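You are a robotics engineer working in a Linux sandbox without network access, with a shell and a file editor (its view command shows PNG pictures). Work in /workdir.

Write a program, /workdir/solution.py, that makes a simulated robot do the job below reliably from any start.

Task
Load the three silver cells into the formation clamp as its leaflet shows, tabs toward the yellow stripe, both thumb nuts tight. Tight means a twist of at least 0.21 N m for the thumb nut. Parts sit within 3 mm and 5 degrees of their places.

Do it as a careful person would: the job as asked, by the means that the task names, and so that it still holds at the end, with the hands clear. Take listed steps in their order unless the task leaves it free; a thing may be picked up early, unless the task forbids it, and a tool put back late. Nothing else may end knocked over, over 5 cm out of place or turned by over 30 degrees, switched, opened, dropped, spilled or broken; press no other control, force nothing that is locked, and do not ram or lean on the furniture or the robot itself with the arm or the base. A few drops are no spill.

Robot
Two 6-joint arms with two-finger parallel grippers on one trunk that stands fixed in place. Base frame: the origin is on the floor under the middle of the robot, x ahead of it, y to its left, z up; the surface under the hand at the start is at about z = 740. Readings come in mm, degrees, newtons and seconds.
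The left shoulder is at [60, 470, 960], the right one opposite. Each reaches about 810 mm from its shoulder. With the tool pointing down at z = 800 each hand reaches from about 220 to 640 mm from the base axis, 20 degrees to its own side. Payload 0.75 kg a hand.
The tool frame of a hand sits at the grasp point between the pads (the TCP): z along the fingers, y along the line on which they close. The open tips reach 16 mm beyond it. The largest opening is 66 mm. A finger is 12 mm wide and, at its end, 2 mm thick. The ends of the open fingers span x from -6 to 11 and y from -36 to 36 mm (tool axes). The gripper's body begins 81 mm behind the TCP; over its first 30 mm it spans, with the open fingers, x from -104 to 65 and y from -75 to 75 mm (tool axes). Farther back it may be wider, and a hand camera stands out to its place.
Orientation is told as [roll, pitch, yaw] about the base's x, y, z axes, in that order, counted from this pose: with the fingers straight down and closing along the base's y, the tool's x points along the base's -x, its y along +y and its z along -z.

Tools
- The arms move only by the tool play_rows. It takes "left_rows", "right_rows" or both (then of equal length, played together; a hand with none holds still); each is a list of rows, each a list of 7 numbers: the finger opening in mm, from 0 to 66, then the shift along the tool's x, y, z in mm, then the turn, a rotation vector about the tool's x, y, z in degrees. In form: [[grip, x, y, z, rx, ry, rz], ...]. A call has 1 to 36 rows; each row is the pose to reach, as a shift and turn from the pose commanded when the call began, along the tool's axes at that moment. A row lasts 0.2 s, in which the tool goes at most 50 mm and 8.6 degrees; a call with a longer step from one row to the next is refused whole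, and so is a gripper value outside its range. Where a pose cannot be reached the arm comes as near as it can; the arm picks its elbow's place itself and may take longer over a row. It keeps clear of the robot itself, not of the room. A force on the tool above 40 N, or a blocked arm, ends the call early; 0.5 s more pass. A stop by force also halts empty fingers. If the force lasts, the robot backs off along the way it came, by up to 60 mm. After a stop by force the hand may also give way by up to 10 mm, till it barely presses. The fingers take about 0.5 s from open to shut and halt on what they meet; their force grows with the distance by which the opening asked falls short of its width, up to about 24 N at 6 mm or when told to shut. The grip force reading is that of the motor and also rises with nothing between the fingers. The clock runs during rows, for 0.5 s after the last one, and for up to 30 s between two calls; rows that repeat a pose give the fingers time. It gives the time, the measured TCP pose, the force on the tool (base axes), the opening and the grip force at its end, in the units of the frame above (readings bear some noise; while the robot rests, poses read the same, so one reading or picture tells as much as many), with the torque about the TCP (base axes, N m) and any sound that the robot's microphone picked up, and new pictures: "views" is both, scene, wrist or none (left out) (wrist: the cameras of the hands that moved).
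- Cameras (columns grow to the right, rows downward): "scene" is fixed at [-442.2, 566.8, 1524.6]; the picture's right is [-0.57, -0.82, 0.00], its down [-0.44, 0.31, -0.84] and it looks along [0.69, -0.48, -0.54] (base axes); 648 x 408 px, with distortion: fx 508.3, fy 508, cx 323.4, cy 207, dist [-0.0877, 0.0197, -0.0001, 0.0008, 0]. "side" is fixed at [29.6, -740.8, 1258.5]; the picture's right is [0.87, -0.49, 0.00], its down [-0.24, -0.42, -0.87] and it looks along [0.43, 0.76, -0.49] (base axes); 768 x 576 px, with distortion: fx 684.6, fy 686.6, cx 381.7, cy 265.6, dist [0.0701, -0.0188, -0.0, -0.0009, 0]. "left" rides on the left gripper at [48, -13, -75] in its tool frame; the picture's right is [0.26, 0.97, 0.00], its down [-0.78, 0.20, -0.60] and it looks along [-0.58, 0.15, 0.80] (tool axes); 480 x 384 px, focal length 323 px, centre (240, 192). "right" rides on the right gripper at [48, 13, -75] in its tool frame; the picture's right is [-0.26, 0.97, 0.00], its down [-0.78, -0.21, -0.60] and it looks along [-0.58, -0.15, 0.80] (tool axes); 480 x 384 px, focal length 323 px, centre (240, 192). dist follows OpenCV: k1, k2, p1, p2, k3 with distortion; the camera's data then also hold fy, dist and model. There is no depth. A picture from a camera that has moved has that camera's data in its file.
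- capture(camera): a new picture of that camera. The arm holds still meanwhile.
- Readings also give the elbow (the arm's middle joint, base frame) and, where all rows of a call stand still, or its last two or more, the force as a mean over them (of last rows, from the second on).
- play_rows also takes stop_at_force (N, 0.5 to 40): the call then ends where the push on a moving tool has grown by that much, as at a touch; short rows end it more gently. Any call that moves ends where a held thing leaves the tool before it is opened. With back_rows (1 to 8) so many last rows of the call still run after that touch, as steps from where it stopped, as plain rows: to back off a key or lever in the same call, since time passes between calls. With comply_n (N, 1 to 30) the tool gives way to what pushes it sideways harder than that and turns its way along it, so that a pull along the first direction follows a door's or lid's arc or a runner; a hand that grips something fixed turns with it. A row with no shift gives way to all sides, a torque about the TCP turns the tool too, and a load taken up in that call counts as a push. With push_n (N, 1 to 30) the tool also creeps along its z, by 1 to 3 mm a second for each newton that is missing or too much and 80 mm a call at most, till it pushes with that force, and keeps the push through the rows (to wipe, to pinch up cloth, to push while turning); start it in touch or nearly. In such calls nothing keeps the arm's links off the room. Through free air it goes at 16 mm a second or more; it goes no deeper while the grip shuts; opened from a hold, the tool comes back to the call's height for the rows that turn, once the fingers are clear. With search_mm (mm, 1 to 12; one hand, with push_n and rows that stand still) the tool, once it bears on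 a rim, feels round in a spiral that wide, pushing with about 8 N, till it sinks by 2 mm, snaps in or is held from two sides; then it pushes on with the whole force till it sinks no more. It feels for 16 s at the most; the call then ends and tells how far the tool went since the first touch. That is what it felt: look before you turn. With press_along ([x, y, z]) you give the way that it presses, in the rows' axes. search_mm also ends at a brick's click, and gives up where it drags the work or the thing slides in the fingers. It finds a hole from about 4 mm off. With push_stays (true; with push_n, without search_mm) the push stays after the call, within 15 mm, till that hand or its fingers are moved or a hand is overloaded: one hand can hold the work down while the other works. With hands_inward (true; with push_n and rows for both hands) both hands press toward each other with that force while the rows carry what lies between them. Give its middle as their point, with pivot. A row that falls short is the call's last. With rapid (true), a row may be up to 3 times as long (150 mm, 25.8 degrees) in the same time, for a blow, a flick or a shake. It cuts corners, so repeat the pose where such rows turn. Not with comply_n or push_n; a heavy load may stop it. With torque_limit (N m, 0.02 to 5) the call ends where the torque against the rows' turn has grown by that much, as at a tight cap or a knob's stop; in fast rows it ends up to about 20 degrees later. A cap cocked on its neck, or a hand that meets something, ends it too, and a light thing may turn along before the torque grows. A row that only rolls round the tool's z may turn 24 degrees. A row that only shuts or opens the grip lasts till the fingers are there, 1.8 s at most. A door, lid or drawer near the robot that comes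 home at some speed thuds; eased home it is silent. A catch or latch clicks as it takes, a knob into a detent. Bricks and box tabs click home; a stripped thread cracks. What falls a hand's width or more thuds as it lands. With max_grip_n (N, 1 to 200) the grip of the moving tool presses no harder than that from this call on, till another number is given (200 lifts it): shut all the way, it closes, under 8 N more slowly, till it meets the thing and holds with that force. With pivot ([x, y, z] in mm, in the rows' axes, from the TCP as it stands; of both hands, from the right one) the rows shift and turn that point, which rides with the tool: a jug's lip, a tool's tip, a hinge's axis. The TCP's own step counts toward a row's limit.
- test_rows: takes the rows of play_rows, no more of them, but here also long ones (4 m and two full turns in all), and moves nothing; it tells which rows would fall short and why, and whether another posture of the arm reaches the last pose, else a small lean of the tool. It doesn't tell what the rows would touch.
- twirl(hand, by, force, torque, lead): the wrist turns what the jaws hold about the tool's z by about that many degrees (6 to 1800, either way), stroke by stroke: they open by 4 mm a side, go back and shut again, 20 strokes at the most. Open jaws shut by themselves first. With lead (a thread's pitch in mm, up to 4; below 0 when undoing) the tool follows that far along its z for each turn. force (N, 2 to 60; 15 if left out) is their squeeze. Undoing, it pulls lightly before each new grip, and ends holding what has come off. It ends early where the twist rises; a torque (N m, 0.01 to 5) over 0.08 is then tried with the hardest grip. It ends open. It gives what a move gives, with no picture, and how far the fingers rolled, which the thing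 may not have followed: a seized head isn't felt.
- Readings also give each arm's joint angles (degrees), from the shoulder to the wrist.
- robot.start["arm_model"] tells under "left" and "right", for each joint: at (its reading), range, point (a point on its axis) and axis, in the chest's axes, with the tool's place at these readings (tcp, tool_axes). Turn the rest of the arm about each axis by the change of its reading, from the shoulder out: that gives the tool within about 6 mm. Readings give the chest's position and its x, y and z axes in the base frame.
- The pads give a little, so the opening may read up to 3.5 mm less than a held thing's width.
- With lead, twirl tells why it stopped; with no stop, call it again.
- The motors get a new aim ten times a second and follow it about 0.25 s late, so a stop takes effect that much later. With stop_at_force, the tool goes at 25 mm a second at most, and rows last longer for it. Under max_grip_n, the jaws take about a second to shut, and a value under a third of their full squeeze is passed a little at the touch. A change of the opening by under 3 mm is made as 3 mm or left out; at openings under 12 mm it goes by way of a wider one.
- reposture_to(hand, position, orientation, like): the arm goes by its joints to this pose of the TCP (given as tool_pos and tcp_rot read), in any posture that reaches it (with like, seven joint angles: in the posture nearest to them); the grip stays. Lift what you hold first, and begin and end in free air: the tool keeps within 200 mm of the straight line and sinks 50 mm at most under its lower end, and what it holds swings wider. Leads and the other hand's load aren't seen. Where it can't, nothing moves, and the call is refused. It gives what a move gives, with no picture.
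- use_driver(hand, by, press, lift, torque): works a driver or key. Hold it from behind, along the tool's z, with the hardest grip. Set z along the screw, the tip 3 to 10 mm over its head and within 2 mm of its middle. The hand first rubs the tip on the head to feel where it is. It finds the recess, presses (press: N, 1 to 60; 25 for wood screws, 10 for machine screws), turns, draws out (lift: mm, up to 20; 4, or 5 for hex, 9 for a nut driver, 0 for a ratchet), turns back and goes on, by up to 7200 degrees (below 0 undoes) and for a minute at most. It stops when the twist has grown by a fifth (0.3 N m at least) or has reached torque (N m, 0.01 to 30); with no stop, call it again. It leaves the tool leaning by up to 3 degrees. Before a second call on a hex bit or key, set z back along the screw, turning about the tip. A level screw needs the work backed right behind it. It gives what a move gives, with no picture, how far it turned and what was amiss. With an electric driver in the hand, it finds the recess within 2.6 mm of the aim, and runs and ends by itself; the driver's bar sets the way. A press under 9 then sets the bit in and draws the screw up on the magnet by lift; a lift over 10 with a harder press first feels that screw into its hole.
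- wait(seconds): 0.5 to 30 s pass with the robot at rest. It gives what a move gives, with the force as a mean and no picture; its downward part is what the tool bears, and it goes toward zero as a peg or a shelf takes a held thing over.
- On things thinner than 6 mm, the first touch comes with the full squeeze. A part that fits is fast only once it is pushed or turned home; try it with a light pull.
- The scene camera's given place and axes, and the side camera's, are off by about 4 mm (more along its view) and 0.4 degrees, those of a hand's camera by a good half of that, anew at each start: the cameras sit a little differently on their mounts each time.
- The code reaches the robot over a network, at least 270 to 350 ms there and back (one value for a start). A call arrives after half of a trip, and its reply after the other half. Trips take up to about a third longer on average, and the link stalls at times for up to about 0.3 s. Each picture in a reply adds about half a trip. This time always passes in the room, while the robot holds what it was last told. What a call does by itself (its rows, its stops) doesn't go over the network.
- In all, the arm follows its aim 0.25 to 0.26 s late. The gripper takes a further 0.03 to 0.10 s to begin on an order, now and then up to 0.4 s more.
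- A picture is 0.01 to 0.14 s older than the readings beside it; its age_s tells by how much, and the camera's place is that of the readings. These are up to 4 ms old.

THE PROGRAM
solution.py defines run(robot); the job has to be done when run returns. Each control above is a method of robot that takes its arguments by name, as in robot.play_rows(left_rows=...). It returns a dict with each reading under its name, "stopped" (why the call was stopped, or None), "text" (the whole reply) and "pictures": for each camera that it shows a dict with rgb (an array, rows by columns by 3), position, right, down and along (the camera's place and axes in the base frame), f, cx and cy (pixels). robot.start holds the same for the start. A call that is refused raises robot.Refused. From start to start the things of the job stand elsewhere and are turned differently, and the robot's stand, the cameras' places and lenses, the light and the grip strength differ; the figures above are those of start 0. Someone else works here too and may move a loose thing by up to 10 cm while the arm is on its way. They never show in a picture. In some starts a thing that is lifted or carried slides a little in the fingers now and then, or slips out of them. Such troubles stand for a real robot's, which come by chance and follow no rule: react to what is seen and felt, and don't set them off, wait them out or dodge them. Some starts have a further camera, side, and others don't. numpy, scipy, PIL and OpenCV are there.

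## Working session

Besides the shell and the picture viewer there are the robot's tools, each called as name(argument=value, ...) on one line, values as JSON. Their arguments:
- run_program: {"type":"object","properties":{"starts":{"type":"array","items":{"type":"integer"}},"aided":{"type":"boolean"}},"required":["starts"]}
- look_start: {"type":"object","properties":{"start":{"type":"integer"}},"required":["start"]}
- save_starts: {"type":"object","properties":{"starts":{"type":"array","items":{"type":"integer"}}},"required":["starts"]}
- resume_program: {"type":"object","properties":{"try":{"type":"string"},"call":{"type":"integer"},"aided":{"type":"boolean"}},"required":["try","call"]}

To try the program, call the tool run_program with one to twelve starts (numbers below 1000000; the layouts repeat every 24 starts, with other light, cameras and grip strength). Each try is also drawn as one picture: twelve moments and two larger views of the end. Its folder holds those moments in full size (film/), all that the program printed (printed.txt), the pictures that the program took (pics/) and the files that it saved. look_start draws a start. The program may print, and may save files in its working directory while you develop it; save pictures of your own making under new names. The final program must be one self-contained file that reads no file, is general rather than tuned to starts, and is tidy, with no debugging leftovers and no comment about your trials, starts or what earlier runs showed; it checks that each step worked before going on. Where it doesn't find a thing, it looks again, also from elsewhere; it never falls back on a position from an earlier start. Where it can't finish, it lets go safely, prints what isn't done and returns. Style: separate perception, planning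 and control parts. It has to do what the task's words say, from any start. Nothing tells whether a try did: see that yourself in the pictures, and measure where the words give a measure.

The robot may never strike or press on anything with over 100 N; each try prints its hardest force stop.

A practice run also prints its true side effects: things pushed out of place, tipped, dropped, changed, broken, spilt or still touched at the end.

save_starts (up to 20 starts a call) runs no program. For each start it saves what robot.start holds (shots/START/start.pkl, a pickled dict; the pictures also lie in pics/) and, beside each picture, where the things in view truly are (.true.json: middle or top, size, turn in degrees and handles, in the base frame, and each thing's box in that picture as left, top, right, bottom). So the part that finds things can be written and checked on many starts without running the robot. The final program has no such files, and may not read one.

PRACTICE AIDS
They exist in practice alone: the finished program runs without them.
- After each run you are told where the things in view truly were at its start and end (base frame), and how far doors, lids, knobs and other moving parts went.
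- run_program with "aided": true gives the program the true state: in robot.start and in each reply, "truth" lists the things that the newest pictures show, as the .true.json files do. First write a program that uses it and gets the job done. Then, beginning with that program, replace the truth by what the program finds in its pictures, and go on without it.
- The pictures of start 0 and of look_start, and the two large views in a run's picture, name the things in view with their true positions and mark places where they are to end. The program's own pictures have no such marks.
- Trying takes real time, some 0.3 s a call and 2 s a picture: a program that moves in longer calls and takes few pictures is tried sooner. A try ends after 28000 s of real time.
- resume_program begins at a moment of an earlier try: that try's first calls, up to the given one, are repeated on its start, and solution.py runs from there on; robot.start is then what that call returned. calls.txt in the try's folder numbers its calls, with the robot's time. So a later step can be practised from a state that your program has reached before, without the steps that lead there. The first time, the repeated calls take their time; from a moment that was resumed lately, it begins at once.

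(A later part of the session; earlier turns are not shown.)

```bash
cd /workdir && cat src/d_calibration.py src/e_scene.py src/i_worker.py
```

```text
# ======================================================================
# Perception: where a hand truly is
# ======================================================================


def tool_reading(reply, side):
    spin = Rotation.from_euler("xyz", reply[side + "_tcp_rot"], degrees=True).as_matrix()
    return pose(reply[side + "_tool_pos"], spin @ FINGERS_DOWN)


def camera_reading(picture):
    axes = np.array([picture["right"], picture["down"], picture["along"]], float).T
    return pose(picture["position"], orthonormal(axes))


class Calibration:
    """Kalman filter that takes an arm's readings to the tool's true pose in the kit's frame.

    The state holds six joint offsets, then nudges of the arm's stand, of the hand on the
    wrist, and a remainder that fades as the hand travels.
    """
    REMAINDER = np.r_[[0.6] * 3, np.radians([0.12] * 3)]
    FADING_LENGTH = 120.0

    def __init__(self, kinematics, mount):
        self.kinematics, self.mount = kinematics, mount
        self.restart(np.eye(4))

    def restart(self, stand):
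        """Begins anew from a rough pose of the robot's base in the kit's frame."""
        self.stand, self.state, self.last = stand, np.zeros(24), None
        self.covariance = np.diag(np.r_[
            np.radians([0.7, 0.7, 0.9, 2.5, 2, 3]), [35, 35, 7], np.radians([0.7, 0.7, 4]),
            [1] * 3, np.radians([0.7] * 3), self.REMAINDER] ** 2)

    def travel(self, reading):
        """Lets the remainder fade over the way since the last reading."""
        if self.last is not None:
            shift, degrees = gap(reading, self.last)
            keep = np.r_[np.ones(18), np.full(6, np.exp(-(shift + 2 * degrees) / self.FADING_LENGTH))]
            self.state *= keep
            self.covariance *= np.outer(keep, keep)
            self.covariance[18:, 18:] += np.diag((1 - keep[18:] ** 2) * self.REMAINDER ** 2)
        self.last = reading

    def base(self, state=None):
        """The robot's base, as this arm has it, in the kit's frame."""
        shoulder = self.kinematics.shoulder
        nudge = (self.state if state is None else state)[6:12]
        return self.stand @ nudged(pose(shoulder), nudge) @ pose(-shoulder)

    def true_tool(self, reading, state=None):
        offsets, _, hand, remainder = (self.state if state is None else state).reshape(4, 6)
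        arm = self.kinematics
        joints = arm.joints(reading)
        tool = arm.tool(joints + np.degrees(offsets)) @ inverse(arm.tool(joints)) @ reading
        return nudged(self.base(state) @ tool @ nudged(np.eye(4), hand), remainder)

    def joints_for(self, tools):
        """The joint readings at which the tool is truly at those poses."""
        offsets, _, hand, _ = self.state.reshape(4, 6)
        bare = inverse(self.base()) @ tools @ inverse(nudged(np.eye(4), hand))
        return self.kinematics.joints(bare) - np.degrees(offsets)

    def predict_camera(self, reading):
        """The camera's pose, that pose's covariance, and its slopes against the state."""
        camera = self.true_tool(reading) @ self.mount
        slopes = np.array([difference(self.true_tool(reading, self.state + step) @ self.mount, camera)
                           for step in 1e-5 * np.eye(24)]).T / 1e-5
        spread = slopes @ self.covariance @ slopes.T + np.linalg.inv(information(0.2, 0.04))
        return camera, spread, slopes

    def correct(self, prediction, camera, covariance):
        """Takes in the camera pose that a picture gave when fitted from that prediction."""
        expected, spread, slopes = prediction
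        gain = self.covariance @ slopes.T @ np.linalg.inv(spread)
        self.state += gain @ difference(camera, expected)
        self.covariance -= gain @ (spread - covariance) @ gain.T
        self.covariance = (self.covariance + self.covariance.T) / 2


# ======================================================================
# Perception: what is where
# ======================================================================


class Scene:
    """The kit board, the clamp's base and the parts found so far, in the kit's frame."""
    UNREST = np.linalg.inv(information((0.3, 0.3, 0.05), (0.03, 0.03, 0.2)))
    IN_HAND = information((3, 0.8, 2.5), (1.5, 6, 1.5))

    def __init__(self):
        self.board = Thing("board", np.eye(4))
        self.base = Thing("base", np.eye(4), information((6, 6, 0.1), (0.05, 0.05, 2)))
        self.parts, self.last_seen, self.colours = [], [], {}
        self.ground = Relief([self.board]).heights

    @property
    def things(self):
        return [self.board, self.base] + self.parts

    def relief(self, *without):
        return Relief([thing for thing in self.things[1:] if thing not in without], self.ground)

    def missing(self, kind):
        return KINDS[kind].count - sum(part.kind == kind for part in self.parts)

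    @property
    def incomplete(self):
        return any(self.missing(kind) for kind in KINDS)

    def forget(self, parts):
        self.parts = [part for part in self.parts if part not in parts]
        self.last_seen += [part.pose[:3, 3] * (1, 1, 0) for part in parts]

    def view(self, arm, picture, camera):
        cover = finger_cover(picture, arm.calibration.mount, arm.opening)
        return View(picture, camera, self.colours[arm.side], cover)

    def find_kit(self, arm, picture, colour):
        """Starts an arm's calibration from a picture of the kit; tells if it showed the kit."""
        self.colours[arm.side], calibration = colour, arm.calibration
        view = self.view(arm, picture, arm.reading @ calibration.mount)
        grid = np.insert(np.mgrid[100:900:4, -600:600:4].transpose(1, 2, 0), 2, BOARD_HEIGHT, 2)
        score, frame = best_outline([view], [BOARD, STRIPE], grid.astype(float), [])
        calibration.restart(inverse(frame))
        if score > 0.3:
            self.observe(arm, picture)
        return score > 0.3 and all(thing.agreement > 0.5 and thing.matched > 50 for thing in self.things[:2])

    def follow_held(self, arm, view):
        """Finds how the part in the hand lies in it, and masks it out of the view."""
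        part, tool = arm.held, view.camera @ inverse(arm.calibration.mount)
        part.pose = tool @ arm.hold
        lever = np.eye(6)
        lever[:3, 3:] = np.cross(apply(tool, PINCH) - part.pose[:3, 3], np.eye(3))
        lever = np.kron(np.eye(2), tool[:3, :3].T) @ lever
        part.firmness = lever.T @ self.IN_HAND @ lever
        fit_poses([view], [part], self.things, reaches=(14, 7, 3))
        arm.hold = inverse(tool) @ part.pose
        view.covered = view.covered | widened(view.silhouette([part]), 3)

    def observe(self, arm, picture):
        """Brings the camera, the arm's calibration and the parts in view into agreement."""
        prediction = arm.calibration.predict_camera(arm.reading)
        camera, spread, _ = prediction
        view = self.view(arm, picture, camera)
        if arm.held is not None:
            self.follow_held(arm, view)
        doubt = np.degrees(np.sqrt(np.trace(spread[3:, 3:])))
        reaches = (26, 18, 12, 6, 3) if doubt > 0.8 else (10, 5, 2.5)
        resting = [thing for thing in self.things[1:] if thing is not arm.held]
        before = [part.pose for part in resting]
        trusted = resting
        for last in (False, True):
            covariances = fit_poses([view], [self.board] + trusted, [self.board] + resting,
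                                    np.linalg.inv(spread), reaches)
            agreeing = [part for part in trusted if part.agreement > 0.4 or part.matched < 4]
            if last or len(agreeing) == len(trusted):
                break
            trusted, view.camera = agreeing, camera
            for part, frame in zip(resting, before):
                part.pose = frame
        for part, covariance in zip(trusted, covariances[2:]):
            if part.matched >= 8:
                part.firmness = np.linalg.inv(covariance + self.UNREST)
        for part in resting:
            if part.placed and (part not in trusted or part.matched < 30):
                part.pose = self.base.pose @ inverse(before[0]) @ part.pose
        arm.calibration.correct(prediction, view.camera, covariances[0])
        arm.read(arm.reply)
        return view

    def discover(self, views):
        """Looks in the views for the parts that are not known yet."""
        for kind in KINDS:
            while self.missing(kind) and not KINDS[kind].round:
                part = find_flat_part(views, kind, self.things, self.relief())
                if part is None:
                    break
                self.parts.append(part)
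        kinds = [kind for kind in KINDS if KINDS[kind].round and self.missing(kind)]
        spots = yellow_spots(views, self.things)[:8] if kinds else []
        found = [find_round_part(views, spot, kinds, self.things, self.relief()) for spot in spots]
        for score, part in sorted(found, key=lambda pair: -pair[0]):
            apart = all(gap(part.pose, other.pose)[0] > 17 for other in self.parts)
            if score > 0.5 and apart and self.missing(part.kind):
                self.parts.append(part)


# ======================================================================
# Control: looking about
# ======================================================================

# Poses as (x, y, z, yaw): the first two lists in the robot's frame for the left arm and mirrored
# for the right one, the others in the kit's frame.
PARKED = (300, 380, 1020, 0)
OVERVIEWS = [(290, 70, 1090, -8), (330, 20, 1040, -30), (250, 160, 1090, -20), (330, 200, 1050, 20)]
SURVEY = {
    "right": [(-110, -330, 190, 80), (-190, -130, 190, 0), (-20, -130, 200, -90), (-50, -360, 190, 10),
              (-210, -300, 220, 0)],
    "left": [(-90, 330, 190, -80), (-200, 40, 200, 0), (-20, 120, 200, 90), (-190, 260, 220, 0)],
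}


class Lookout:
    """Both arms and what is known of the scene."""

    def __init__(self, robot):
        self.robot, self.scene = robot, Scene()
        self.arms = [Arm(robot, "right"), Arm(robot, "left")]

    def go_uncalibrated(self, arm, x, y, z, yaw):
        arm.follow([arm.kinematics.joints(hand_pose((x, arm.sign * y, z), arm.sign * yaw))])

    def park(self, arm):
        x, y, z, yaw = PARKED
        goal = arm.calibration.base() @ hand_pose((x, arm.sign * y, z), yaw)
        if gap(arm.tool, goal)[0] > 40:
            arm.follow(path(arm, goal, self.scene.relief(arm.held)))

    def travel(self, arm, goal):
        """Takes a hand to a pose, with the other one out of its way."""
        for other in self.arms:
            if other is not arm:
                self.park(other)
        arm.follow(path(arm, goal, self.scene.relief(arm.held)))

    def look(self, arm):
        """Takes a picture; parts that are not where they were are looked for in it."""
        view = self.scene.observe(arm, arm.picture())
        gone = [part for part in self.scene.parts if part is not arm.held and not part.placed
                and part.expected > 40 and part.agreement < 0.2]
        if gone:
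            self.scene.forget(gone)
            self.scene.discover([view])
        return view

    def inspect(self, point, views=1, distance=170, first=0):
        """Looks at a point from that many sides."""
        for arm, tool in viewpoints(self.arms, point, self.scene.relief(), distance)[first:first + views]:
            self.travel(arm, tool)
            yield self.look(arm)

    def find_kit(self, arm):
        """Finds the kit board, and the camera's place on the hand, with one arm."""
        for overview in OVERVIEWS:
            self.go_uncalibrated(arm, *overview)
            picture = arm.picture()
            colour = board_colour(picture)
            if colour is None:
                continue
            shots = [(picture, arm.opening), (self.robot.start["pictures"][arm.side], arm.opening)]
            arm.calibration.mount = mount_from_fingers(shots, arm.nominal_mount, colour)
            if self.scene.find_kit(arm, picture, colour):
                return
        raise Setback("the clamp and its kit board were not found")

    def sweep_kit(self, arm, shift=(0, 0, 0), twist=0):
        """An arm's views of its half of the kit."""
        views = []
        for x, y, z, yaw in SURVEY[arm.side]:
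            self.travel(arm, pose(shift) @ hand_pose((x, y, z), yaw + twist))
            views.append(self.look(arm))
        return views

    def examine(self, views):
        """Finds missing parts in the views, with a closer look at yellow spots that stay unexplained."""
        self.scene.discover(views)
        for spot in yellow_spots(views, self.scene.things)[:3]:
            if self.scene.missing("spring") or self.scene.missing("nut"):
                self.scene.discover(views + list(self.inspect(spot, views=2, distance=150)))

    def survey(self):
        """Calibrates both arms against the kit board and finds the parts."""
        views = []
        for arm in self.arms:
            self.go_uncalibrated(arm, *PARKED)
        for arm in self.arms:
            self.find_kit(arm)
            views += self.sweep_kit(arm)
            self.park(arm)
        self.scene.discover(views)
        self.scene.ground = np.maximum(self.scene.ground, foreign_heights(views, self.scene.things))
        self.examine(views)

    def search(self):
        """Looks for missing parts: where things were last seen, then all over, also from elsewhere."""
        while self.scene.last_seen:
            place = self.scene.last_seen.pop()
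            if self.scene.incomplete:
                self.examine(list(self.inspect(place, views=2, distance=260)))
        for shift, twist in (((0, 0, 0), 0), ((-25, 30, 30), 30), ((15, -30, 30), -30)):
            if self.scene.incomplete:
                self.examine([view for arm in self.arms for view in self.sweep_kit(arm, shift, twist)])
```

```bash
cd /workdir && cat src/g_planner.py src/j_skills.py
```

```text
# ======================================================================
# Planning: paths and viewpoints
# ======================================================================

LEAST_SLACK = 7.0
LEAST_ROOM = (8, 2.5, 8, 8, 8, 12)


def hand_skin(opening):
    """Points on the hand, in tool axes."""
    out = [BODY_SKIN]
    for side in (-1, 1):
        corners = finger_corners(opening, side)
        for upper, lower in zip(corners, corners[1:]):
            for share in np.linspace(0, 1, 1 + int((lower[0, 2] - upper[0, 2]) / 5), endpoint=False):
                ring = (lower + share * (upper - lower))[[0, 1, 3, 2]]
                out += [ring, (ring + np.roll(ring, 1, 0)) / 2]
    return np.vstack(out)


BODY_SKIN = surface_points([Prism(rectangle(x0, x1, y0, y1), z0, z1)
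                            for (x0, y0, z0), (x1, y1, z1) in HAND_BOXES], 11.0)


def hand_pose(position, yaw, lean=0.0):
    """The tool pointing down, its camera on the -x side at yaw 0, leaning about its closing axis."""
    return pose(position, turn(UP, yaw) @ turn(Y_AXIS, lean) @ FINGERS_DOWN)


def within_reach(arm, tool):
    """The pose, drawn toward the arm's shoulder as far as it must be."""
    toward = unit((apply(arm.calibration.base(), arm.kinematics.shoulder) - tool[:3, 3]) * (1, 1, 0))
    choices = pose(np.arange(0, 400, 2)[:, None] * toward) @ tool
    return choices[np.argmax(arm.kinematics.slack(arm.calibration.joints_for(choices)) > LEAST_SLACK - 2)]


def sweep(arm, start, goal):
    """Poses from one to another: the wrist goes straight, and the hand turns the way its joints allow."""
    spin = Rotation.from_matrix(goal[:3, :3] @ start[:3, :3].T).as_quat()
    yaw = (np.degrees(2 * np.arctan2(spin[2], spin[3])) + 180) % 360 - 180
    tilt = rotation_vector(turn(UP, -yaw) @ goal[:3, :3] @ start[:3, :3].T)
    shares = np.linspace(0, 1, 25)
    wrists = np.linspace(arm.kinematics.wrist(start), arm.kinematics.wrist(goal), len(shares))
    ways = []
    for way in (yaw, yaw - np.copysign(360, yaw)):
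        axes = turn(UP, way * shares) @ rotation(tilt * shares[:, None]) @ start[:3, :3]
        ways.append(pose(wrists + arm.kinematics.hand_length * axes[:, :, 2], axes))
    return min(ways, key=lambda way: np.abs(np.diff(arm.calibration.joints_for(way), axis=0)).sum())


def path(arm, goal, relief):
    """Joint angles that take the hand, and what it holds, up, over everything, and down to a pose."""
    start, skin = arm.tool, hand_skin(arm.grip if arm.held is None else arm.opening)
    if arm.held is not None:
        skin = np.vstack([skin, apply(arm.hold, SKINS[arm.held.kind][::5])])
    across = sweep(arm, start, goal)
    points = [apply(tool, skin) for tool in across]
    needed = [tool[2, 3] + (relief.under(spots, 14) + 16 - spots[:, 2]).max()
              for tool, spots in zip(across, points)]
    across[:, 2, 3] = np.maximum(across[:, 2, 3], max(needed))
    tools = [*np.linspace(start, across[0], 6)[1:], *across[1:-1], *np.linspace(across[-1], goal, 6)]
    joints = arm.calibration.joints_for(np.array([within_reach(arm, tool) for tool in tools]))
    return np.clip(joints, *(arm.kinematics.limits + (1, -1)).T)


def strain(arm, tools, rise, care=1.0):
    """How awkward poses are for an arm that also has to rise from them; infinite where it can't."""
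    cost, (low, high) = 0, arm.kinematics.limits.T
    for height in (0, rise):
        joints = arm.calibration.joints_for(raised(tools, height))
        slack, room = arm.kinematics.slack(joints), np.minimum(joints - low, high - joints)
        possible = (slack > LEAST_SLACK) & (room > LEAST_ROOM).all(-1) & (joints[..., 4] > 15)
        cost = np.maximum(cost, np.where(possible, (np.maximum(40 - slack, 0) / 16) ** 2, np.inf))
    lean = np.degrees(np.arccos(np.clip(-tools[..., 2, 2], -1, 1)))
    gaze = np.degrees(np.arccos(np.clip(-tools[..., 2, :3] @ arm.calibration.mount[:3, 2], -1, 1)))
    return np.where(lean < 56, care * (cost + (lean / 22) ** 2 + (np.maximum(gaze - 38, 0) / 14) ** 2), np.inf)


def crowding(tools, opening, relief):
    """How close the hand comes to things in each of some poses; infinite where it meets one."""
    skin, costs = hand_skin(opening), [np.zeros(0)]
    margin = np.clip(0.2 * (PINCH[2] - skin[:, 2]) - 4, -4, 5)
    for first in range(0, len(tools), 500):
        some = tools[first:first + 500]
        points = skin @ some[:, :3, :3].transpose(0, 2, 1) + some[:, None, :3, 3]
        meets, grazes = ((points[..., 2] - margin < relief.under(points, radius)) for radius in (2, 6))
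        costs.append(np.where(meets.any(1), np.inf, grazes.any(1) + 3.0 * grazes[:, margin > 4].any(1)))
    return np.concatenate(costs)


def viewpoints(arms, point, relief, distance=170):
    """(arm, pose) pairs that show a point, the easiest first and each from another side."""
    found = []
    for arm in arms:
        for yaw in range(0, 360, 45):
            tools = np.array([hand_pose(point, yaw, lean) for lean in range(-10, 41, 10)])
            tools = tools @ pose(-apply(arm.calibration.mount, (0, -0.15 * distance, distance)))
            costs = strain(arm, tools, 30) + crowding(raised(tools, -20), FULL_OPENING, relief)
            found.append((costs.min(), arm, tools[costs.argmin()]))
    return [(arm, tool) for cost, arm, tool in sorted(found, key=lambda row: row[0]) if cost < np.inf]


# ======================================================================
# Planning: grasps, and relays where one grasp won't do
# ======================================================================

FINGER_GAP = 7.0
RELAY_COST = 5.0


@dataclass(frozen=True, eq=False)
class Grasp:
    """An arm with a grip, and the tool's pose in the part's frame."""
    arm: object
    grip: Grip
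    tool: np.ndarray


@dataclass
class Move:
    """One hand takes a part to its place or to a relay.

    The hand comes down in the pose approach, in the frame that the part has as source.
    """
    cost: float
    part: Thing
    grasp: Grasp
    source: np.ndarray
    approach: np.ndarray
    opening: float
    destination: np.ndarray
    final: bool


def grasps(arms, kind):
    spec = KINDS[kind]
    leans = range(-104, 105, 8) if kind == "spring" else range(-44, 45, 4)
    return [Grasp(arm, grip, hand_pose(grip.point, grip.yaw + side, lean) @ pose(spec.depth * UP - PINCH))
            for arm in arms for grip in spec.grips for side in ((0,) if spec.round else (0, 180))
            for lean in leans]


def skews(kind):
    """(yaw, roll, pitch) by which the hand may be off a grasp, since the part gives way.

    Closing the fingers undoes yaw and roll; a round part undoes pitch when it is set down.
    """
    if KINDS[kind].round:
        return [(yaw, 0, pitch) for yaw in (0, -15, 15, -30, 30) for pitch in (0, -12, 12, -24, 24)
                if kind == "spring" and abs(pitch) < 20 or kind == "nut" and not yaw]
    return [(yaw, roll, 0) for yaw in (0, -8, 8, -16, 16, -24, 24) for roll in (0, -4, 4)]


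def skewing(tools, yaw, roll, pitch):
    """The motions that turn hands about their finger tips by a skew."""
    closing, tips = tools[:, :3, 1], tools[:, :3, :3] @ PINCH + tools[:, :3, 3]
    axes = turn(UP, yaw) @ turn(np.cross(UP, closing), roll) @ turn(closing, pitch)
    return pose(tips, axes) @ pose(-tips)


def symmetries(kind):
    """The turns that leave a part looking the same."""
    yaws = np.arange(0, 360, 15 if KINDS[kind].round else 180 if kind == "bar" else 360)
    return pose(axes=turn(UP, yaws))


def pinched(hold, grasp):
    """A part's pose in the tool's frame once the pads have centred it and squared it up."""
    across, point = grasp.tool[:3, 1], apply(hold, grasp.grip.point)
    axes = swing(hold[:3, :3] @ across, Y_AXIS) @ hold[:3, :3]
    return pose(point * (1, 0, 1) - axes @ grasp.grip.point, axes)


def footprint(kind):
    outline = SHAPES[kind][0].outline
    return np.vstack([np.insert(along_outline(outline * size, 8)[0], 2, 0, 1) for size in (1, 0.5)])


def free_spots(kind, relief):
    """Poses in which a part can lie on the kit board, clear of everything else."""
    spacing, yaws = (35, [0]) if KINDS[kind].round else (14, range(0, 360, 15))
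    places = np.mgrid[-165:140:spacing, -295:301:spacing, 0:1].reshape(3, -1).T
    spots = []
    for yaw in yaws:
        points = places[:, None] + footprint(kind) @ turn(UP, yaw).T
        free = relief.under(points, 10).max(1) < 0.5
        borne = (BOARD.depth_at(points) > 3).mean(1) > (0.99 if KINDS[kind].round else 0.8)
        spots.append(pose(places[free & borne], turn(UP, yaw)))
    spots = np.concatenate(spots)
    return spots[np.random.default_rng(0).permutation(len(spots))[:900]]


class Router:
    """Finds the cheapest series of grasps that takes a part to its place.

    Costs are tabled by station (its place, then the free spots) and by grasp, each for the
    best of the part's symmetries.
    """

    def __init__(self, arms, scene, part, goal):
        self.part, self.kind, self.goal = part, part.kind, goal
        self.here, self.elsewhere = scene.relief(), scene.relief(part)
        self.arms, self.grasps = arms, grasps(arms, part.kind)
        self.tools = np.array([grasp.tool for grasp in self.grasps])
        self.sides = np.array([arms.index(grasp.arm) for grasp in self.grasps])
        self.grip_costs = np.array([grasp.grip.cost for grasp in self.grasps])
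        self.openings = np.array([grasp.grip.width + 2 * FINGER_GAP for grasp in self.grasps])
        self.turns = symmetries(part.kind)

    def rate(self, tools, relief=None, rise=45, care=1.0, wider=0.0):
        """Costs of hand poses, whose last index is the grasp's; with a relief, of crowding too."""
        costs = np.full(tools.shape[:-2], np.inf)
        for side, arm in enumerate(self.arms):
            chosen = (self.sides == side) & (tools[..., 2, 2] < -0.5)
            costs[chosen] = strain(arm, tools[chosen], rise, care)
        for opening in set(self.openings) if relief else ():
            chosen = (self.openings == opening) & (costs < 40)
            costs[chosen] += crowding(tools[chosen], min(opening + wider, FULL_OPENING), relief)
        return np.where(costs < 40, costs, np.inf)

    def hands(self, frame):
        return (frame @ self.turns)[:, None] @ self.tools

    def picks(self, skew):
        """For each grasp with a skew: its cost, the part's pose as taken, the hand's, its opening."""
        yaw, roll, pitch = skew
        sources = self.part.pose @ self.turns
        if self.kind == "spring":
            sources = np.concatenate([sources, sources @ pose(KINDS["spring"].height * UP, turn(X_AXIS, 180))])
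        tools, wider = sources[:, None] @ self.tools, 0.3 * abs(yaw)
        motions = skewing(tools.reshape(-1, 4, 4), *skew).reshape(tools.shape)
        costs = self.rate(motions @ tools, self.here, wider=wider)
        best, each = costs.argmin(0), np.arange(len(self.grasps))
        costs, motions = costs[best, each], motions[best, each]
        if yaw:
            swung = np.array([apply(motion @ self.part.pose, thinned(SKINS[self.kind], 300)) for motion in motions])
            costs[(self.elsewhere.under(swung, 2) > swung[..., 2] + 5).any(1)] = np.inf
        costs += self.grip_costs + (abs(yaw) / 4 + abs(roll) + abs(pitch) / 8)
        return costs, sources[best], motions @ tools[best, each], self.openings + wider

    def onward(self, spots, finish):
        """For each grasp, the cost of going on by way of relays, and the spots on that way."""
        cost, ways = np.full(len(finish), np.inf), [[]] * len(finish)
        for _ in range(3):
            leaving = spots + np.minimum(finish, cost) + self.grip_costs
            via = spots + leaving.min(1, keepdims=True) + RELAY_COST
            ways = [[spot] + ([] if finish[grasp] <= cost[grasp] else ways[grasp])
                    for spot, grasp in ((spot, leaving[spot].argmin()) for spot in via.argmin(0))]
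            cost = via.min(0)
        return cost, ways

    def move(self, cost, pick, index, destination, final):
        _, sources, tools, openings = pick
        return Move(cost, self.part, self.grasps[index], sources[index], inverse(sources[index]) @ tools[index],
                    min(openings[index], FULL_OPENING), destination, final)

    def first_move(self):
        """The first move of the best way, or None where there is no way."""
        ends = self.rate(self.hands(self.goal), self.elsewhere, POST_TOP + 15 - self.goal[2, 3], care=2)
        finish = np.where([grasp.grip.final for grasp in self.grasps], ends.min(0), np.inf)
        options, best = [], None
        for skew in skews(self.kind):
            options.append(self.picks(skew))
            totals = options[-1][0] + finish
            if not skew[2] and totals.min() < (best.cost if best else np.inf):
                index = totals.argmin()
                best = self.move(totals[index], options[-1], index,
                                 self.goal @ self.turns[ends[:, index].argmin()], True)
            if best and best.cost < RELAY_COST + 1:
                return best
        places = free_spots(self.kind, self.elsewhere)
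        spots = np.array([self.rate(self.hands(place)).min(0) for place in places])
        starts, checked = np.array([option[0] for option in options]), {}
        while len(places):
            cost, ways = self.onward(spots, finish)
            option, index = np.unravel_index((starts + cost).argmin(), starts.shape)
            total = starts[option, index] + cost[index]
            if total >= (best.cost if best else np.inf):
                break
            if all(spot in checked for spot in ways[index]):
                spot = ways[index][0]
                return self.move(total, options[option], index, places[spot] @ self.turns[checked[spot][index]], False)
            for spot in ways[index]:
                costs = self.rate(self.hands(places[spot]), self.elsewhere)
                spots[spot], checked[spot] = costs.min(0), costs.argmin(0)
        return best


# ======================================================================
# Control: handling the parts
# ======================================================================

UNSURE = information((3, 3, 0.6), (0.8, 0.8, 3))
UNSURE_TIPPED = information((3, 3, 2), (7, 7, 7))
TIPS = pose(PINCH)


class Handler(Lookout):
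    """Picks parts up and puts them down."""

    def sight(self, arm, part):
        """Looks afresh at a part that is about to be picked."""
        part.firmness = UNSURE if tilt_of(part.pose) < 3 else UNSURE_TIPPED
        view = self.look(arm)
        if part in self.scene.parts and (part.agreement < 0.45 or part.matched < 12):
            self.scene.forget([part])
            self.scene.discover([view])
        if part not in self.scene.parts:
            raise Setback(f"the {part.kind} is not where it was")

    def pick(self, move):
        arm, part, spec, grip = move.grasp.arm, move.part, KINDS[move.part.kind], move.grasp.grip
        part.pose = move.source
        closing = (part.pose @ move.approach)[:3, 1]
        upward = unit(UP - closing * closing[2])

        def hand(height):
            return pose(height * upward) @ part.pose @ move.approach

        arm.grip, hover = move.opening, spec.height - grip.point[2] + spec.depth + 7
        self.travel(arm, hand(45))
        self.sight(arm, part)
        arm.glide(hand(hover))
        self.sight(arm, part)
        arm.align(TIPS, hand(hover) @ TIPS, 30, 1.5)
        arm.glide(hand(4), 6)
        short = arm.sink(TIPS, hand(0) @ TIPS, near=0.7, patience=1)
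        if short > 3:
            raise Setback(f"the fingers did not get down beside the {part.kind}")
        arm.relax()
        arm.set_grip(0, spec.squeeze, rows=4)
        if not -5 < arm.opening - grip.width < 3:
            raise Setback(f"the fingers closed to {arm.opening:.0f} mm on the {part.kind}")
        arm.held, arm.hold = part, pinched(inverse(arm.tool) @ part.pose, move.grasp)
        arm.rise(28, upward)
        self.watch(arm)

    def watch(self, arm):
        """Looks with a part in the hand, and checks that it is still there."""
        self.look(arm)
        if arm.opening < min(grip.width for grip in KINDS[arm.held.kind].grips) - 8:
            raise Setback(f"the {arm.held.kind} slipped out of the fingers")

    def release(self, arm, opening, height=30):
        """Lets go of a part that bears on something, and rises from it."""
        arm.relax()
        part, arm.held = arm.held, None
        arm.set_grip(opening, rows=3)
        part.firmness = UNSURE
        arm.rise(height)

    def put(self, move):
        """Sets the part in the hand down on the kit board."""
        arm, part = move.grasp.arm, move.part
        tool = move.destination @ move.grasp.tool

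        def hand(height):
            lowest = apply(tool @ arm.hold, SKINS[part.kind])[:, 2].min()
            return raised(tool, height - lowest)

        self.travel(arm, hand(20))
        self.watch(arm)
        arm.glide(hand(4), 8)
        arm.sink(TIPS, raised(tool, -2) @ TIPS, patience=1)
        part.pose = pose(part.pose[:3, 3] * (1, 1, 0), swing(part.pose[:3, 2], UP) @ part.pose[:3, :3])
        self.release(arm, move.grasp.grip.width + 2 * FINGER_GAP, 45)
        self.sight(arm, part)

    def thread(self, move, place):
        """Lowers the part in the hand over the posts, down to its place."""
        arm, part, spec = move.grasp.arm, move.part, KINDS[move.part.kind]
        turned = inverse(place()) @ move.destination

        def over(height):
            return raised(place(), height - place()[2, 3]) @ turned

        self.travel(arm, over(POST_TOP + 16) @ inverse(arm.hold))
        self.watch(arm)
        arm.glide(over(POST_TOP + 5) @ inverse(arm.hold))
        for _ in range(2):
            self.watch(arm)
            arm.align(arm.hold, over(POST_TOP + 5), spec.span, 1.0)
        short = arm.sink(arm.hold, over(POST_TOP - 12), tries=14, spread=1.5)
        self.watch(arm)
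        if short > 5:
            raise Setback(f"the {part.kind} did not go onto the posts")
        arm.glide(over(place()[2, 3] + 5) @ inverse(arm.hold), 8)
        self.watch(arm)
        short = arm.sink(arm.hold, over(place()[2, 3] - 3), patience=2) - 3
        if short > 3:
            raise Setback(f"the {part.kind} stuck on the posts")
        part.pose, part.placed = raised(part.pose, -short), True
        self.release(arm, move.grasp.grip.width + 2 * FINGER_GAP)
        self.look(arm)

    def seat(self, move, place):
        """Lowers the cell in the hand into its carrier's pocket."""
        arm, part, spec = move.grasp.arm, move.part, KINDS[move.part.kind]
        self.travel(arm, raised(place(), 35) @ inverse(arm.hold))
        self.watch(arm)
        arm.glide(raised(place(), 7) @ inverse(arm.hold))
        for _ in range(2):
            self.watch(arm)
            arm.align(arm.hold, raised(place(), 7), spec.span, 0.8)
        arm.sink(arm.hold, raised(place(), -3), patience=2)
        self.watch(arm)
        part.placed = True
        self.release(arm, move.grasp.grip.width + 2 * FINGER_GAP)
        self.look(arm)


# ======================================================================
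# Control: the job
# ======================================================================

# The leaflet's steps: the part, and its y and height on the clamp's base.
STEPS = [("carrier", 0, 14), ("cell", 0, 22), ("carrier", 0, 26), ("cell", 0, 34), ("carrier", 0, 38),
         ("cell", 0, 46), ("plate", 0, 50), ("spring", 70, 58), ("spring", -70, 58), ("bar", 0, 83),
         ("nut", 70, 91), ("nut", -70, 91)]


class Worker(Handler):
    """Carries out the leaflet's steps."""

    def plan(self, kind, goal):
        if self.scene.missing(kind):
            self.search()
        moves = [Router(self.arms, self.scene, part, goal).first_move()
                 for part in self.scene.parts if part.kind == kind and not part.placed]
        moves = [move for move in moves if move]
        if not moves:
            raise Setback(f"no {kind} was found within reach")
        return min(moves, key=lambda move: move.cost)

    def do_step(self, kind, y, z):
        carriers = [part for part in self.scene.parts if part.kind == "carrier" and part.placed]

        def place():
            under = max(carriers, key=lambda part: part.pose[2, 3]) if kind == "cell" else self.scene.base
            return flat_pose(*apply(under.pose, (0, y, 0))[:2], z, yaw_of(under.pose))

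        for _ in range(5):
            move = self.plan(kind, place())
            self.pick(move)
            if move.final:
                return self.seat(move, place) if kind == "cell" else self.thread(move, place)
            self.put(move)


def run(robot):
    worker = Worker(robot)
    worker.survey()
    for step in STEPS:
        worker.do_step(*step)
```

```bash
cd /workdir && cat dev/devlog.py dev/replay.py dev/edit.py dev/ov.py dev/t_lead.py dev/exp7.py dev/t_survey.py dev/t_plan.py
```

```text
import pickle as _pickle, time as _time, traceback as _tb
_OUT=open('log.txt','w',buffering=1)
def dlog(*a):
    print('[%d/%d]'%(len(ROBOT.log)-1,ROBOT.npic),*a,file=_OUT)
def fp(T):
    return '(%.1f %.1f %.1f y%.1f t%.1f)'%(*T[:3,3],yaw_of(T),tilt_of(T))
def overlay(view,things,k=2):
    im=cv2.resize(np.ascontiguousarray(view.rgb[:,:,::-1].astype(np.uint8)),None,fx=k,fy=k,interpolation=cv2.INTER_CUBIC)
    eye=view.camera[:3,3]
    for t in things:
        for s in t.solids:
            l,_,_=s.visible_edges(apply(inverse(t.pose),eye)); X=apply(t.pose,l)
            if not len(X): continue
            ok=~hidden(X,eye,things,t)&view.shows(view.project(X))&(apply(inverse(view.camera),X)[:,2]>20)
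            for p in view.project(X[ok]): cv2.circle(im,(int((p[0]+.5)*k),int((p[1]+.5)*k)),1,(0,0,255),-1)
        e=t.expected; m=match_edges(view,t,things,2.5); t.expected=e
        if len(m):
            r,b,_=edge_equations(view,t,m); ok=np.abs(r)<1.25*np.hypot(1,MODEL_ERROR*np.linalg.norm(b[:,:3],axis=1))
            for p in view.project(apply(t.pose,m[ok,:3])): cv2.circle(im,(int((p[0]+.5)*k),int((p[1]+.5)*k)),1,(0,255,0),-1)
    return im
class _Logged:
    def __init__(s,r): s._r=r; s.start=r.start; s.Refused=r.Refused; s.log=[('start',{},s._pack(r.start))]; s.npic=0
    def _pack(s,d):
        d=dict(d); d['pictures']={c:{**p,'rgb':None} for c,p in d.get('pictures',{}).items() if c in('left','right')}; return d
    def __getattr__(s,n):
        def call(**kw):
            try: res=getattr(s._r,n)(**kw)
            except s.Refused as e: s.log.append((n,kw,{'refused':str(e)})); raise
            s.log.append((n,kw,s._pack(res))); s.npic+=n=='capture'
            if res.get('stopped'): dlog('STOPPED',n,res['stopped'])
            ex=[l for l in res.get('text','').split('\n') if not l.startswith(('time_s','left_','right_','chest','left joints','right joints')) and n!='capture']
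            if ex: dlog('TEXT',n,' | '.join(ex)[:600])
            return res
        return call
if 'Worker' in globals():
    _observe=Scene.observe
    def _obs(self,arm,picture,*a,**k):
        pred=arm.calibration.true_tool(arm.reading); v=_observe(self,arm,picture,*a,**k); d=difference(arm.tool,pred)
        dlog('look',arm.side[0],'(%.0f %.0f %.0f)'%tuple(apply(arm.tool,PINCH)),'corr %.1f %.1f %.1f'%tuple(d[:3]),' '.join('%s %d/%d'%(t.kind[:3],t.matched,t.expected) for t in self.things if t.expected>15),'|',' '.join(t.kind[:3]+fp(t.pose) for t in self.things[1:] if (t is arm.held or t.placed or t is self.base) and t.matched>25))
        if SAVE: cv2.imwrite('ov_%03d.jpg'%ROBOT.npic,overlay(self.view(arm,picture,v.camera),self.things),[cv2.IMWRITE_JPEG_QUALITY,85])
        return v
    Scene.observe=_obs
    _discover=Scene.discover
    def _disc(self,*a,**k):
        old=list(self.parts); t=_time.process_time(); r=_discover(self,*a,**k)
        dlog('discover %.1fs'%(_time.process_time()-t),' '.join('%s%s %d/%d'%(p.kind,fp(p.pose),p.matched,p.expected) for p in self.parts if p not in old)); return r
    Scene.discover=_disc
    def _wrap(cls,name,fmt):
        f=getattr(cls,name)
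        def g(self,*a,**k):
            n=len(ROBOT.log); r=f(self,*a,**k); dlog(name,fmt(self,r,*a,**k),'(%d calls)'%(len(ROBOT.log)-n)); return r
        setattr(cls,name,g)
    def _err(arm,frame,target):
        d=-difference(target,arm.tool@frame); return '%s %s'%(d[:3].round(1).tolist(),np.degrees(d[3:]).round(1).tolist())
    _wrap(Arm,'align',lambda s,r,fr,t,*a,**k:'%s %s'%(r,_err(s,fr,t)))
    _wrap(Arm,'sink',lambda s,r,fr,t,*a,**k:'%s z=%.1f F=%s'%(_err(s,fr,t),(s.tool@fr)[2,3],s.reply[s.side+'_wrist_force']))
    _wrap(Arm,'set_grip',lambda s,r,*a,**k:'%s -> %.1f f=%.1f'%(a,s.opening,s.reply[s.side+'_grip_force']))
    _wrap(Worker,'plan',lambda s,m,*a,**k:'=== %s %s grip%s lean %.0f skew %.0f cost %.1f final %s %s -> %s'%(m.part.kind,m.grasp.arm.side,m.grasp.grip.point,angle_between(m.grasp.tool[:3,2],-UP),gap(m.approach,m.grasp.tool)[1],m.cost,m.final,fp(m.source),fp(m.destination)))
    _fh=Scene.follow_held
    def _held(self,arm,view):
        h=arm.hold; _fh(self,arm,view); d=difference(arm.hold,h); dlog('  held %d/%d change'%(arm.held.matched,arm.held.expected),d[:3].round(1).tolist(),np.degrees(d[3:]).round(1).tolist(),'open %.1f'%arm.opening)
    Scene.follow_held=_held
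    _trim=Arm.trim
    def _tr(self,frame,step,*a,**k):
        b=self.tool@frame; r=_trim(self,frame,step,*a,**k); d=difference(self.tool@frame,b)
        print('[%d] trim'%(len(ROBOT.log)-1),step[:3].round(1).tolist(),np.degrees(step[3:]).round(1).tolist(),'got',d[:3].round(1).tolist(),np.degrees(d[3:]).round(1).tolist(),'at',fp(self.tool@frame),'lead',(self.command-self.joints).round(2).tolist(),self.reply[self.side+'_wrist_force'],file=_FINE); return r
    Arm.trim=_tr
    _FINE=open('fine.txt','w',buffering=1)
    def ckpt(w,tag=''):
        import io
        class P(_pickle.Pickler):
            def persistent_id(s,o):
                if o is ROBOT: return 'robot'
                if isinstance(o,type) and globals().get(o.__name__) is o and o.__module__==Worker.__module__: return o.__name__
        g=w.scene.ground; w.scene.ground=g.astype(np.float16); b=io.BytesIO(); P(b).dump(w); w.scene.ground=g
        import zlib; n=len(ROBOT.log)-1+OFFSET; open('ck_%04d.bin'%n,'wb').write(zlib.compress(b.getvalue())); dlog('CKPT',n,tag)
    def restore(path):
        import io,zlib
        global OFFSET
        class U(_pickle.Unpickler):
            def persistent_load(s,p): return ROBOT if p=='robot' else globals()[p]
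        w=U(io.BytesIO(zlib.decompress(open(path,'rb').read()))).load(); w.scene.ground=w.scene.ground.astype(np.float32); OFFSET=int(path[-8:-4]); globals()['W']=w; return w
    _ds=Worker.do_step
    def _step(self,*a): ckpt(self,a); return _ds(self,*a)
    Worker.do_step=_step
OFFSET=0
SAVE=True
_run=run
def run(robot):
    r=_Logged(robot); globals()['ROBOT']=r
    try: _run(r)
    except Exception: dlog(_tb.format_exc()); raise
    finally:
        if type(robot).__name__!='Replay': _pickle.dump(r.log,open('calls.pkl','wb'))
        print('cpu %.0f'%_time.process_time())
"""Offline replay of a try: from replay import *; r=Replay('runs/..')"""
import pickle,sys,os,time,glob,cv2,json,re
import numpy as np
def load_src(g,extra=()):
    for f in sorted(os.listdir('/workdir/src')):
        if f.endswith('.py'): exec(compile(open('/workdir/src/'+f).read(),'/workdir/src/'+f,'exec'),g)
    for f in extra: exec(compile(open(f).read(),f,'exec'),g)
    g.setdefault('run',None); cwd=os.getcwd(); os.makedirs('/tmp/rp',exist_ok=True); os.chdir('/tmp/rp'); exec(compile(open('/workdir/dev/devlog.py').read(),'devlog','exec'),g); os.chdir(cwd)
class End(BaseException): pass
class Replay:
    replay=1
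    class Refused(Exception): pass
    def __init__(s,run):
        s.run=run; s.log=pickle.load(open(run+'/calls.pkl','rb')); s.i=0
        files={c:sorted(glob.glob(f'{run}/pics/*_{c}.png'),key=lambda f:int(os.path.basename(f).split('_')[0])) for c in('left','right')}
        for n,kw,r in s.log:
            for c,p in r.get('pictures',{}).items():
                p['file']=files[c].pop(0) if files[c] else None
        s.start=s.get(0)
    def get(s,i):
        r=dict(s.log[i][2]); r['pictures']={c:{**p,'rgb':np.ascontiguousarray(cv2.imread(p['file'])[:,:,::-1])} for c,p in r.get('pictures',{}).items()}; return r
    def __getattr__(s,n):
        def call(**kw):
            s.i+=1
            if s.i>=len(s.log) or s.log[s.i][0]!=n: raise End('call %d: wanted %s'%(s.i,n))
            if 'refused' in s.log[s.i][2]: raise s.Refused(s.log[s.i][2]['refused'])
            return s.get(s.i)
        return call
def sub(f,a,b):
    f=f if '/' in f else '/workdir/src/'+f
    s=open(f).read(); assert s.count(a)==1,(f,s.count(a),a); open(f,'w').write(s.replace(a,b))
def between(f,a,b,new):
    """replace from the start of a up to (not including) b (None: end of file)"""
    f=f if '/' in f else '/workdir/src/'+f
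    s=open(f).read(); assert s.count(a)==1,(f,s.count(a),a); i=s.index(a); j=len(s) if b is None else s.index(b,i+1); open(f,'w').write(s[:i]+new+s[j:])
import sys,glob,cv2; sys.path.insert(0,'/workdir/dev')
from mont import mont
run,cols,k=sys.argv[1],int(sys.argv[2]),float(sys.argv[3]); ims=[]
for n in sys.argv[4:]:
    im=cv2.resize(cv2.imread('%s/ov_%03d.jpg'%(run,int(n))),None,fx=k,fy=k,interpolation=cv2.INTER_AREA); cv2.putText(im,n,(4,18),0,.6,(0,255,255),2); ims.append(im)
mont(ims,cols,'/workdir/pics/m.png')
import sys; sys.path.insert(0,'/workdir/dev')
from replay import *; load_src(globals())
np.set_printoptions(precision=2,suppress=True,linewidth=200,floatmode='fixed',sign=' ')
def series(run,side):
    L=pickle.load(open(run+'/calls.pkl','rb')); st=L[0][2]; k=Kinematics(st,side); T=tool_reading(st,side); C=T.copy(); q=k.joints(T); out=[]
    for i,(n,kw,r) in enumerate(L):
        if n!='play_rows' or side+'_rows' not in kw or 'refused' in r: continue
        rows=np.array(kw[side+'_rows']); Cs=[C@pose(x[1:4],rotation(np.radians(x[4:]))) for x in rows]; c0=k.joints(C); C=Cs[-1]; T=tool_reading(r,side); q1=k.joints(T); c=k.joints(C)
        out.append((i,len(rows),q1,c-q1,q1-q,c-c0,c-(k.joints(Cs[-4]) if len(Cs)>3 else c0),C[:3,3]-T[:3,3],r)); q=q1
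    return k,out
if __name__=='__main__':
    k,S=series(sys.argv[1],sys.argv[2])
    for i,n,q,lead,dq,dc,dl,e,r in S:
        if int(sys.argv[3])<=i<=int(sys.argv[4]): print(i,n,'q',q[1:3].round(0),'lead',lead[:3],lead[4].round(2),'dq',dq[:3],'dc',dc[:3],'last',dl[1:3],'e',e.round(1),'sl %.0f'%k.slack(q))
def run(robot):
    w=Worker(robot); w.survey()
    for step in STEPS[:4]: w.do_step(*step)
import sys; sys.path.insert(0,'/workdir/dev'); sys.path.insert(0,'/workdir')
from replay import *; from mont import mont; from dump import things, N
load_src(globals()); SAVE=False
class Got(Exception): pass
def views_of(run):
    global ROBOT
    ROBOT=_Logged(Replay(run)); w=Worker(ROBOT); got=[]
    def grab(self,views): got.extend(views); raise Got
    old=Scene.discover; Scene.discover=grab
    try: w.survey()
    except Got: pass
    Scene.discover=old
    return w,got
def report(s,parts):
    T=things(s); b=[t for t in T if t['name']=='clamp base'][0]['centre']; o=np.array([b[0]+14,b[1],748]); out=[]
    mid={'carrier':(-12,0,5.5),'cell':(-19,0,2),'plate':(-12,0,4),'bar':(0,0,4),'spring':(0,0,12.5),'nut':(0,0,7)}
    left=list(parts)
    for t in T:
        k={'car':'carrier','spr':'spring'}.get(N.get(t['name']),N.get(t['name']))
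        if k not in mid: continue
        c=np.array(t['centre'])-o; cand=[p for p in left if p.kind==k and np.linalg.norm(apply(p.pose,mid[k])-c)<25]
        if not cand: out.append('MISS %s%s'%(k,c.round())); continue
        p=cand[0]; left.remove(p); e=apply(p.pose,mid[k])-c; dy=(yaw_of(p.pose)-t['yaw']-90+180)%360-180
        if k=='bar': dy=(dy+90)%180-90
        if KINDS[k].round: dy=0
        dt=min(tilt_of(p.pose),180-tilt_of(p.pose) if k=='spring' else 999)-(t['tilt'] or 0)
        if np.abs(e).max()>1.8 or abs(dy)>1.5 or abs(dt)>3: out.append('%s e%s y%.1f t%.1f(%s)'%(k,e.round(1),dy,dt,t['tilt']))
    return ' | '.join(out+['FALSE %s%s'%(p.kind,fp(p.pose)) for p in left])
if __name__=='__main__':
  for run in sys.argv[1:]:
    s=int(run.rstrip('/').split('start')[1])%24; w,views=views_of(run); t=time.time(); w.scene.discover(views)
    print(s,'%.0fs'%(time.time()-t),report(s,w.scene.parts))
import sys; sys.path.insert(0,'/workdir/dev'); sys.path.insert(0,'/workdir')
from replay import *; from dump import things, N
load_src(globals())
def truth_scene(s):
    T=things(s); b=[t for t in T if t['name']=='clamp base'][0]['centre']; o=np.array([b[0]+14,b[1],748.]); sc=Scene()
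    mid={'carrier':(-11.5,0,5.5),'cell':(-19,0,2),'plate':(-12,0,4),'bar':(0,0,4),'spring':(0,0,12.5),'nut':(0,0,7)}
    g=Relief.grid(0); r=np.hypot(g[...,0]-10,g[...,1]+470); sc.ground=np.maximum(sc.ground,np.where(r<85,np.minimum(1.5*(85-r),100)-8,-8)); m=(g[...,0]>212)&(g[...,1]>-305); sc.ground[m]=np.minimum(2.5*(g[...,0]-212),270)[m]
    for t in T:
        k={'car':'carrier','spr':'spring'}.get(N.get(t['name']),N.get(t['name']))
        if k not in mid: continue
        c=np.array(t['centre'])-o; R=turn(UP,t['yaw']+90)
        if k=='spring' and t['tilt']>80: R=turn(X_AXIS,90)
        P=pose(c,R)@pose(-np.array(mid[k]))
        if 0<t['tilt']<80: P=Relief([],sc.ground).settled(k,P)
        sc.parts.append(Thing(k,P))
    class R: pass
    r=R(); r.start=pickle.load(open(f'/workdir/shots/{s}/start.pkl','rb')); arms=[Arm(r,'right'),Arm(r,'left')]
    for a in arms: a.calibration.restart(pose(-o))
    return sc,arms
STEPS=[('carrier',0,14),('cell',0,22),('carrier',0,26),('cell',0,34),('carrier',0,38),('cell',0,46),('plate',0,50),('spring',70,58),('spring',-70,58),('bar',0,83),('nut',70,91),('nut',-70,91)]
if __name__=='__main__':
  for s in map(int,sys.argv[1:]):
    sc,arms=truth_scene(s); out=[]; t=time.time()
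    for k,y,z in STEPS:
        txt=k[:2]+':'
        for n in range(5):
            ms=[m for m in (Router(arms,sc,p,flat_pose(0,y,z)).first_move() for p in sc.parts if p.kind==k and not p.placed) if m]
            if not ms: txt+='NONE!!'; break
            m=min(ms,key=lambda m:m.cost); f=lambda T:'%d'%round(angle_between(T[:3,2],-UP)); a,b=f(m.source@m.approach),f(m.destination@m.grasp.tool); sk=gap(m.approach,m.grasp.tool)[1]
            txt+=('[%.0f]'%m.cost if n==0 else '+')+m.grasp.arm.side[0].upper()+['','l','e','e'][KINDS[k].grips.index(m.grasp.grip)]+a+('>'+b if a!=b else '')+('s%d'%round(sk) if sk>1 else ''); m.part.pose=m.destination
            if m.final: m.part.placed=True; break
        out.append(txt)
    print(s,'%.0fs'%(time.time()-t),' '.join(out),flush=True)
```

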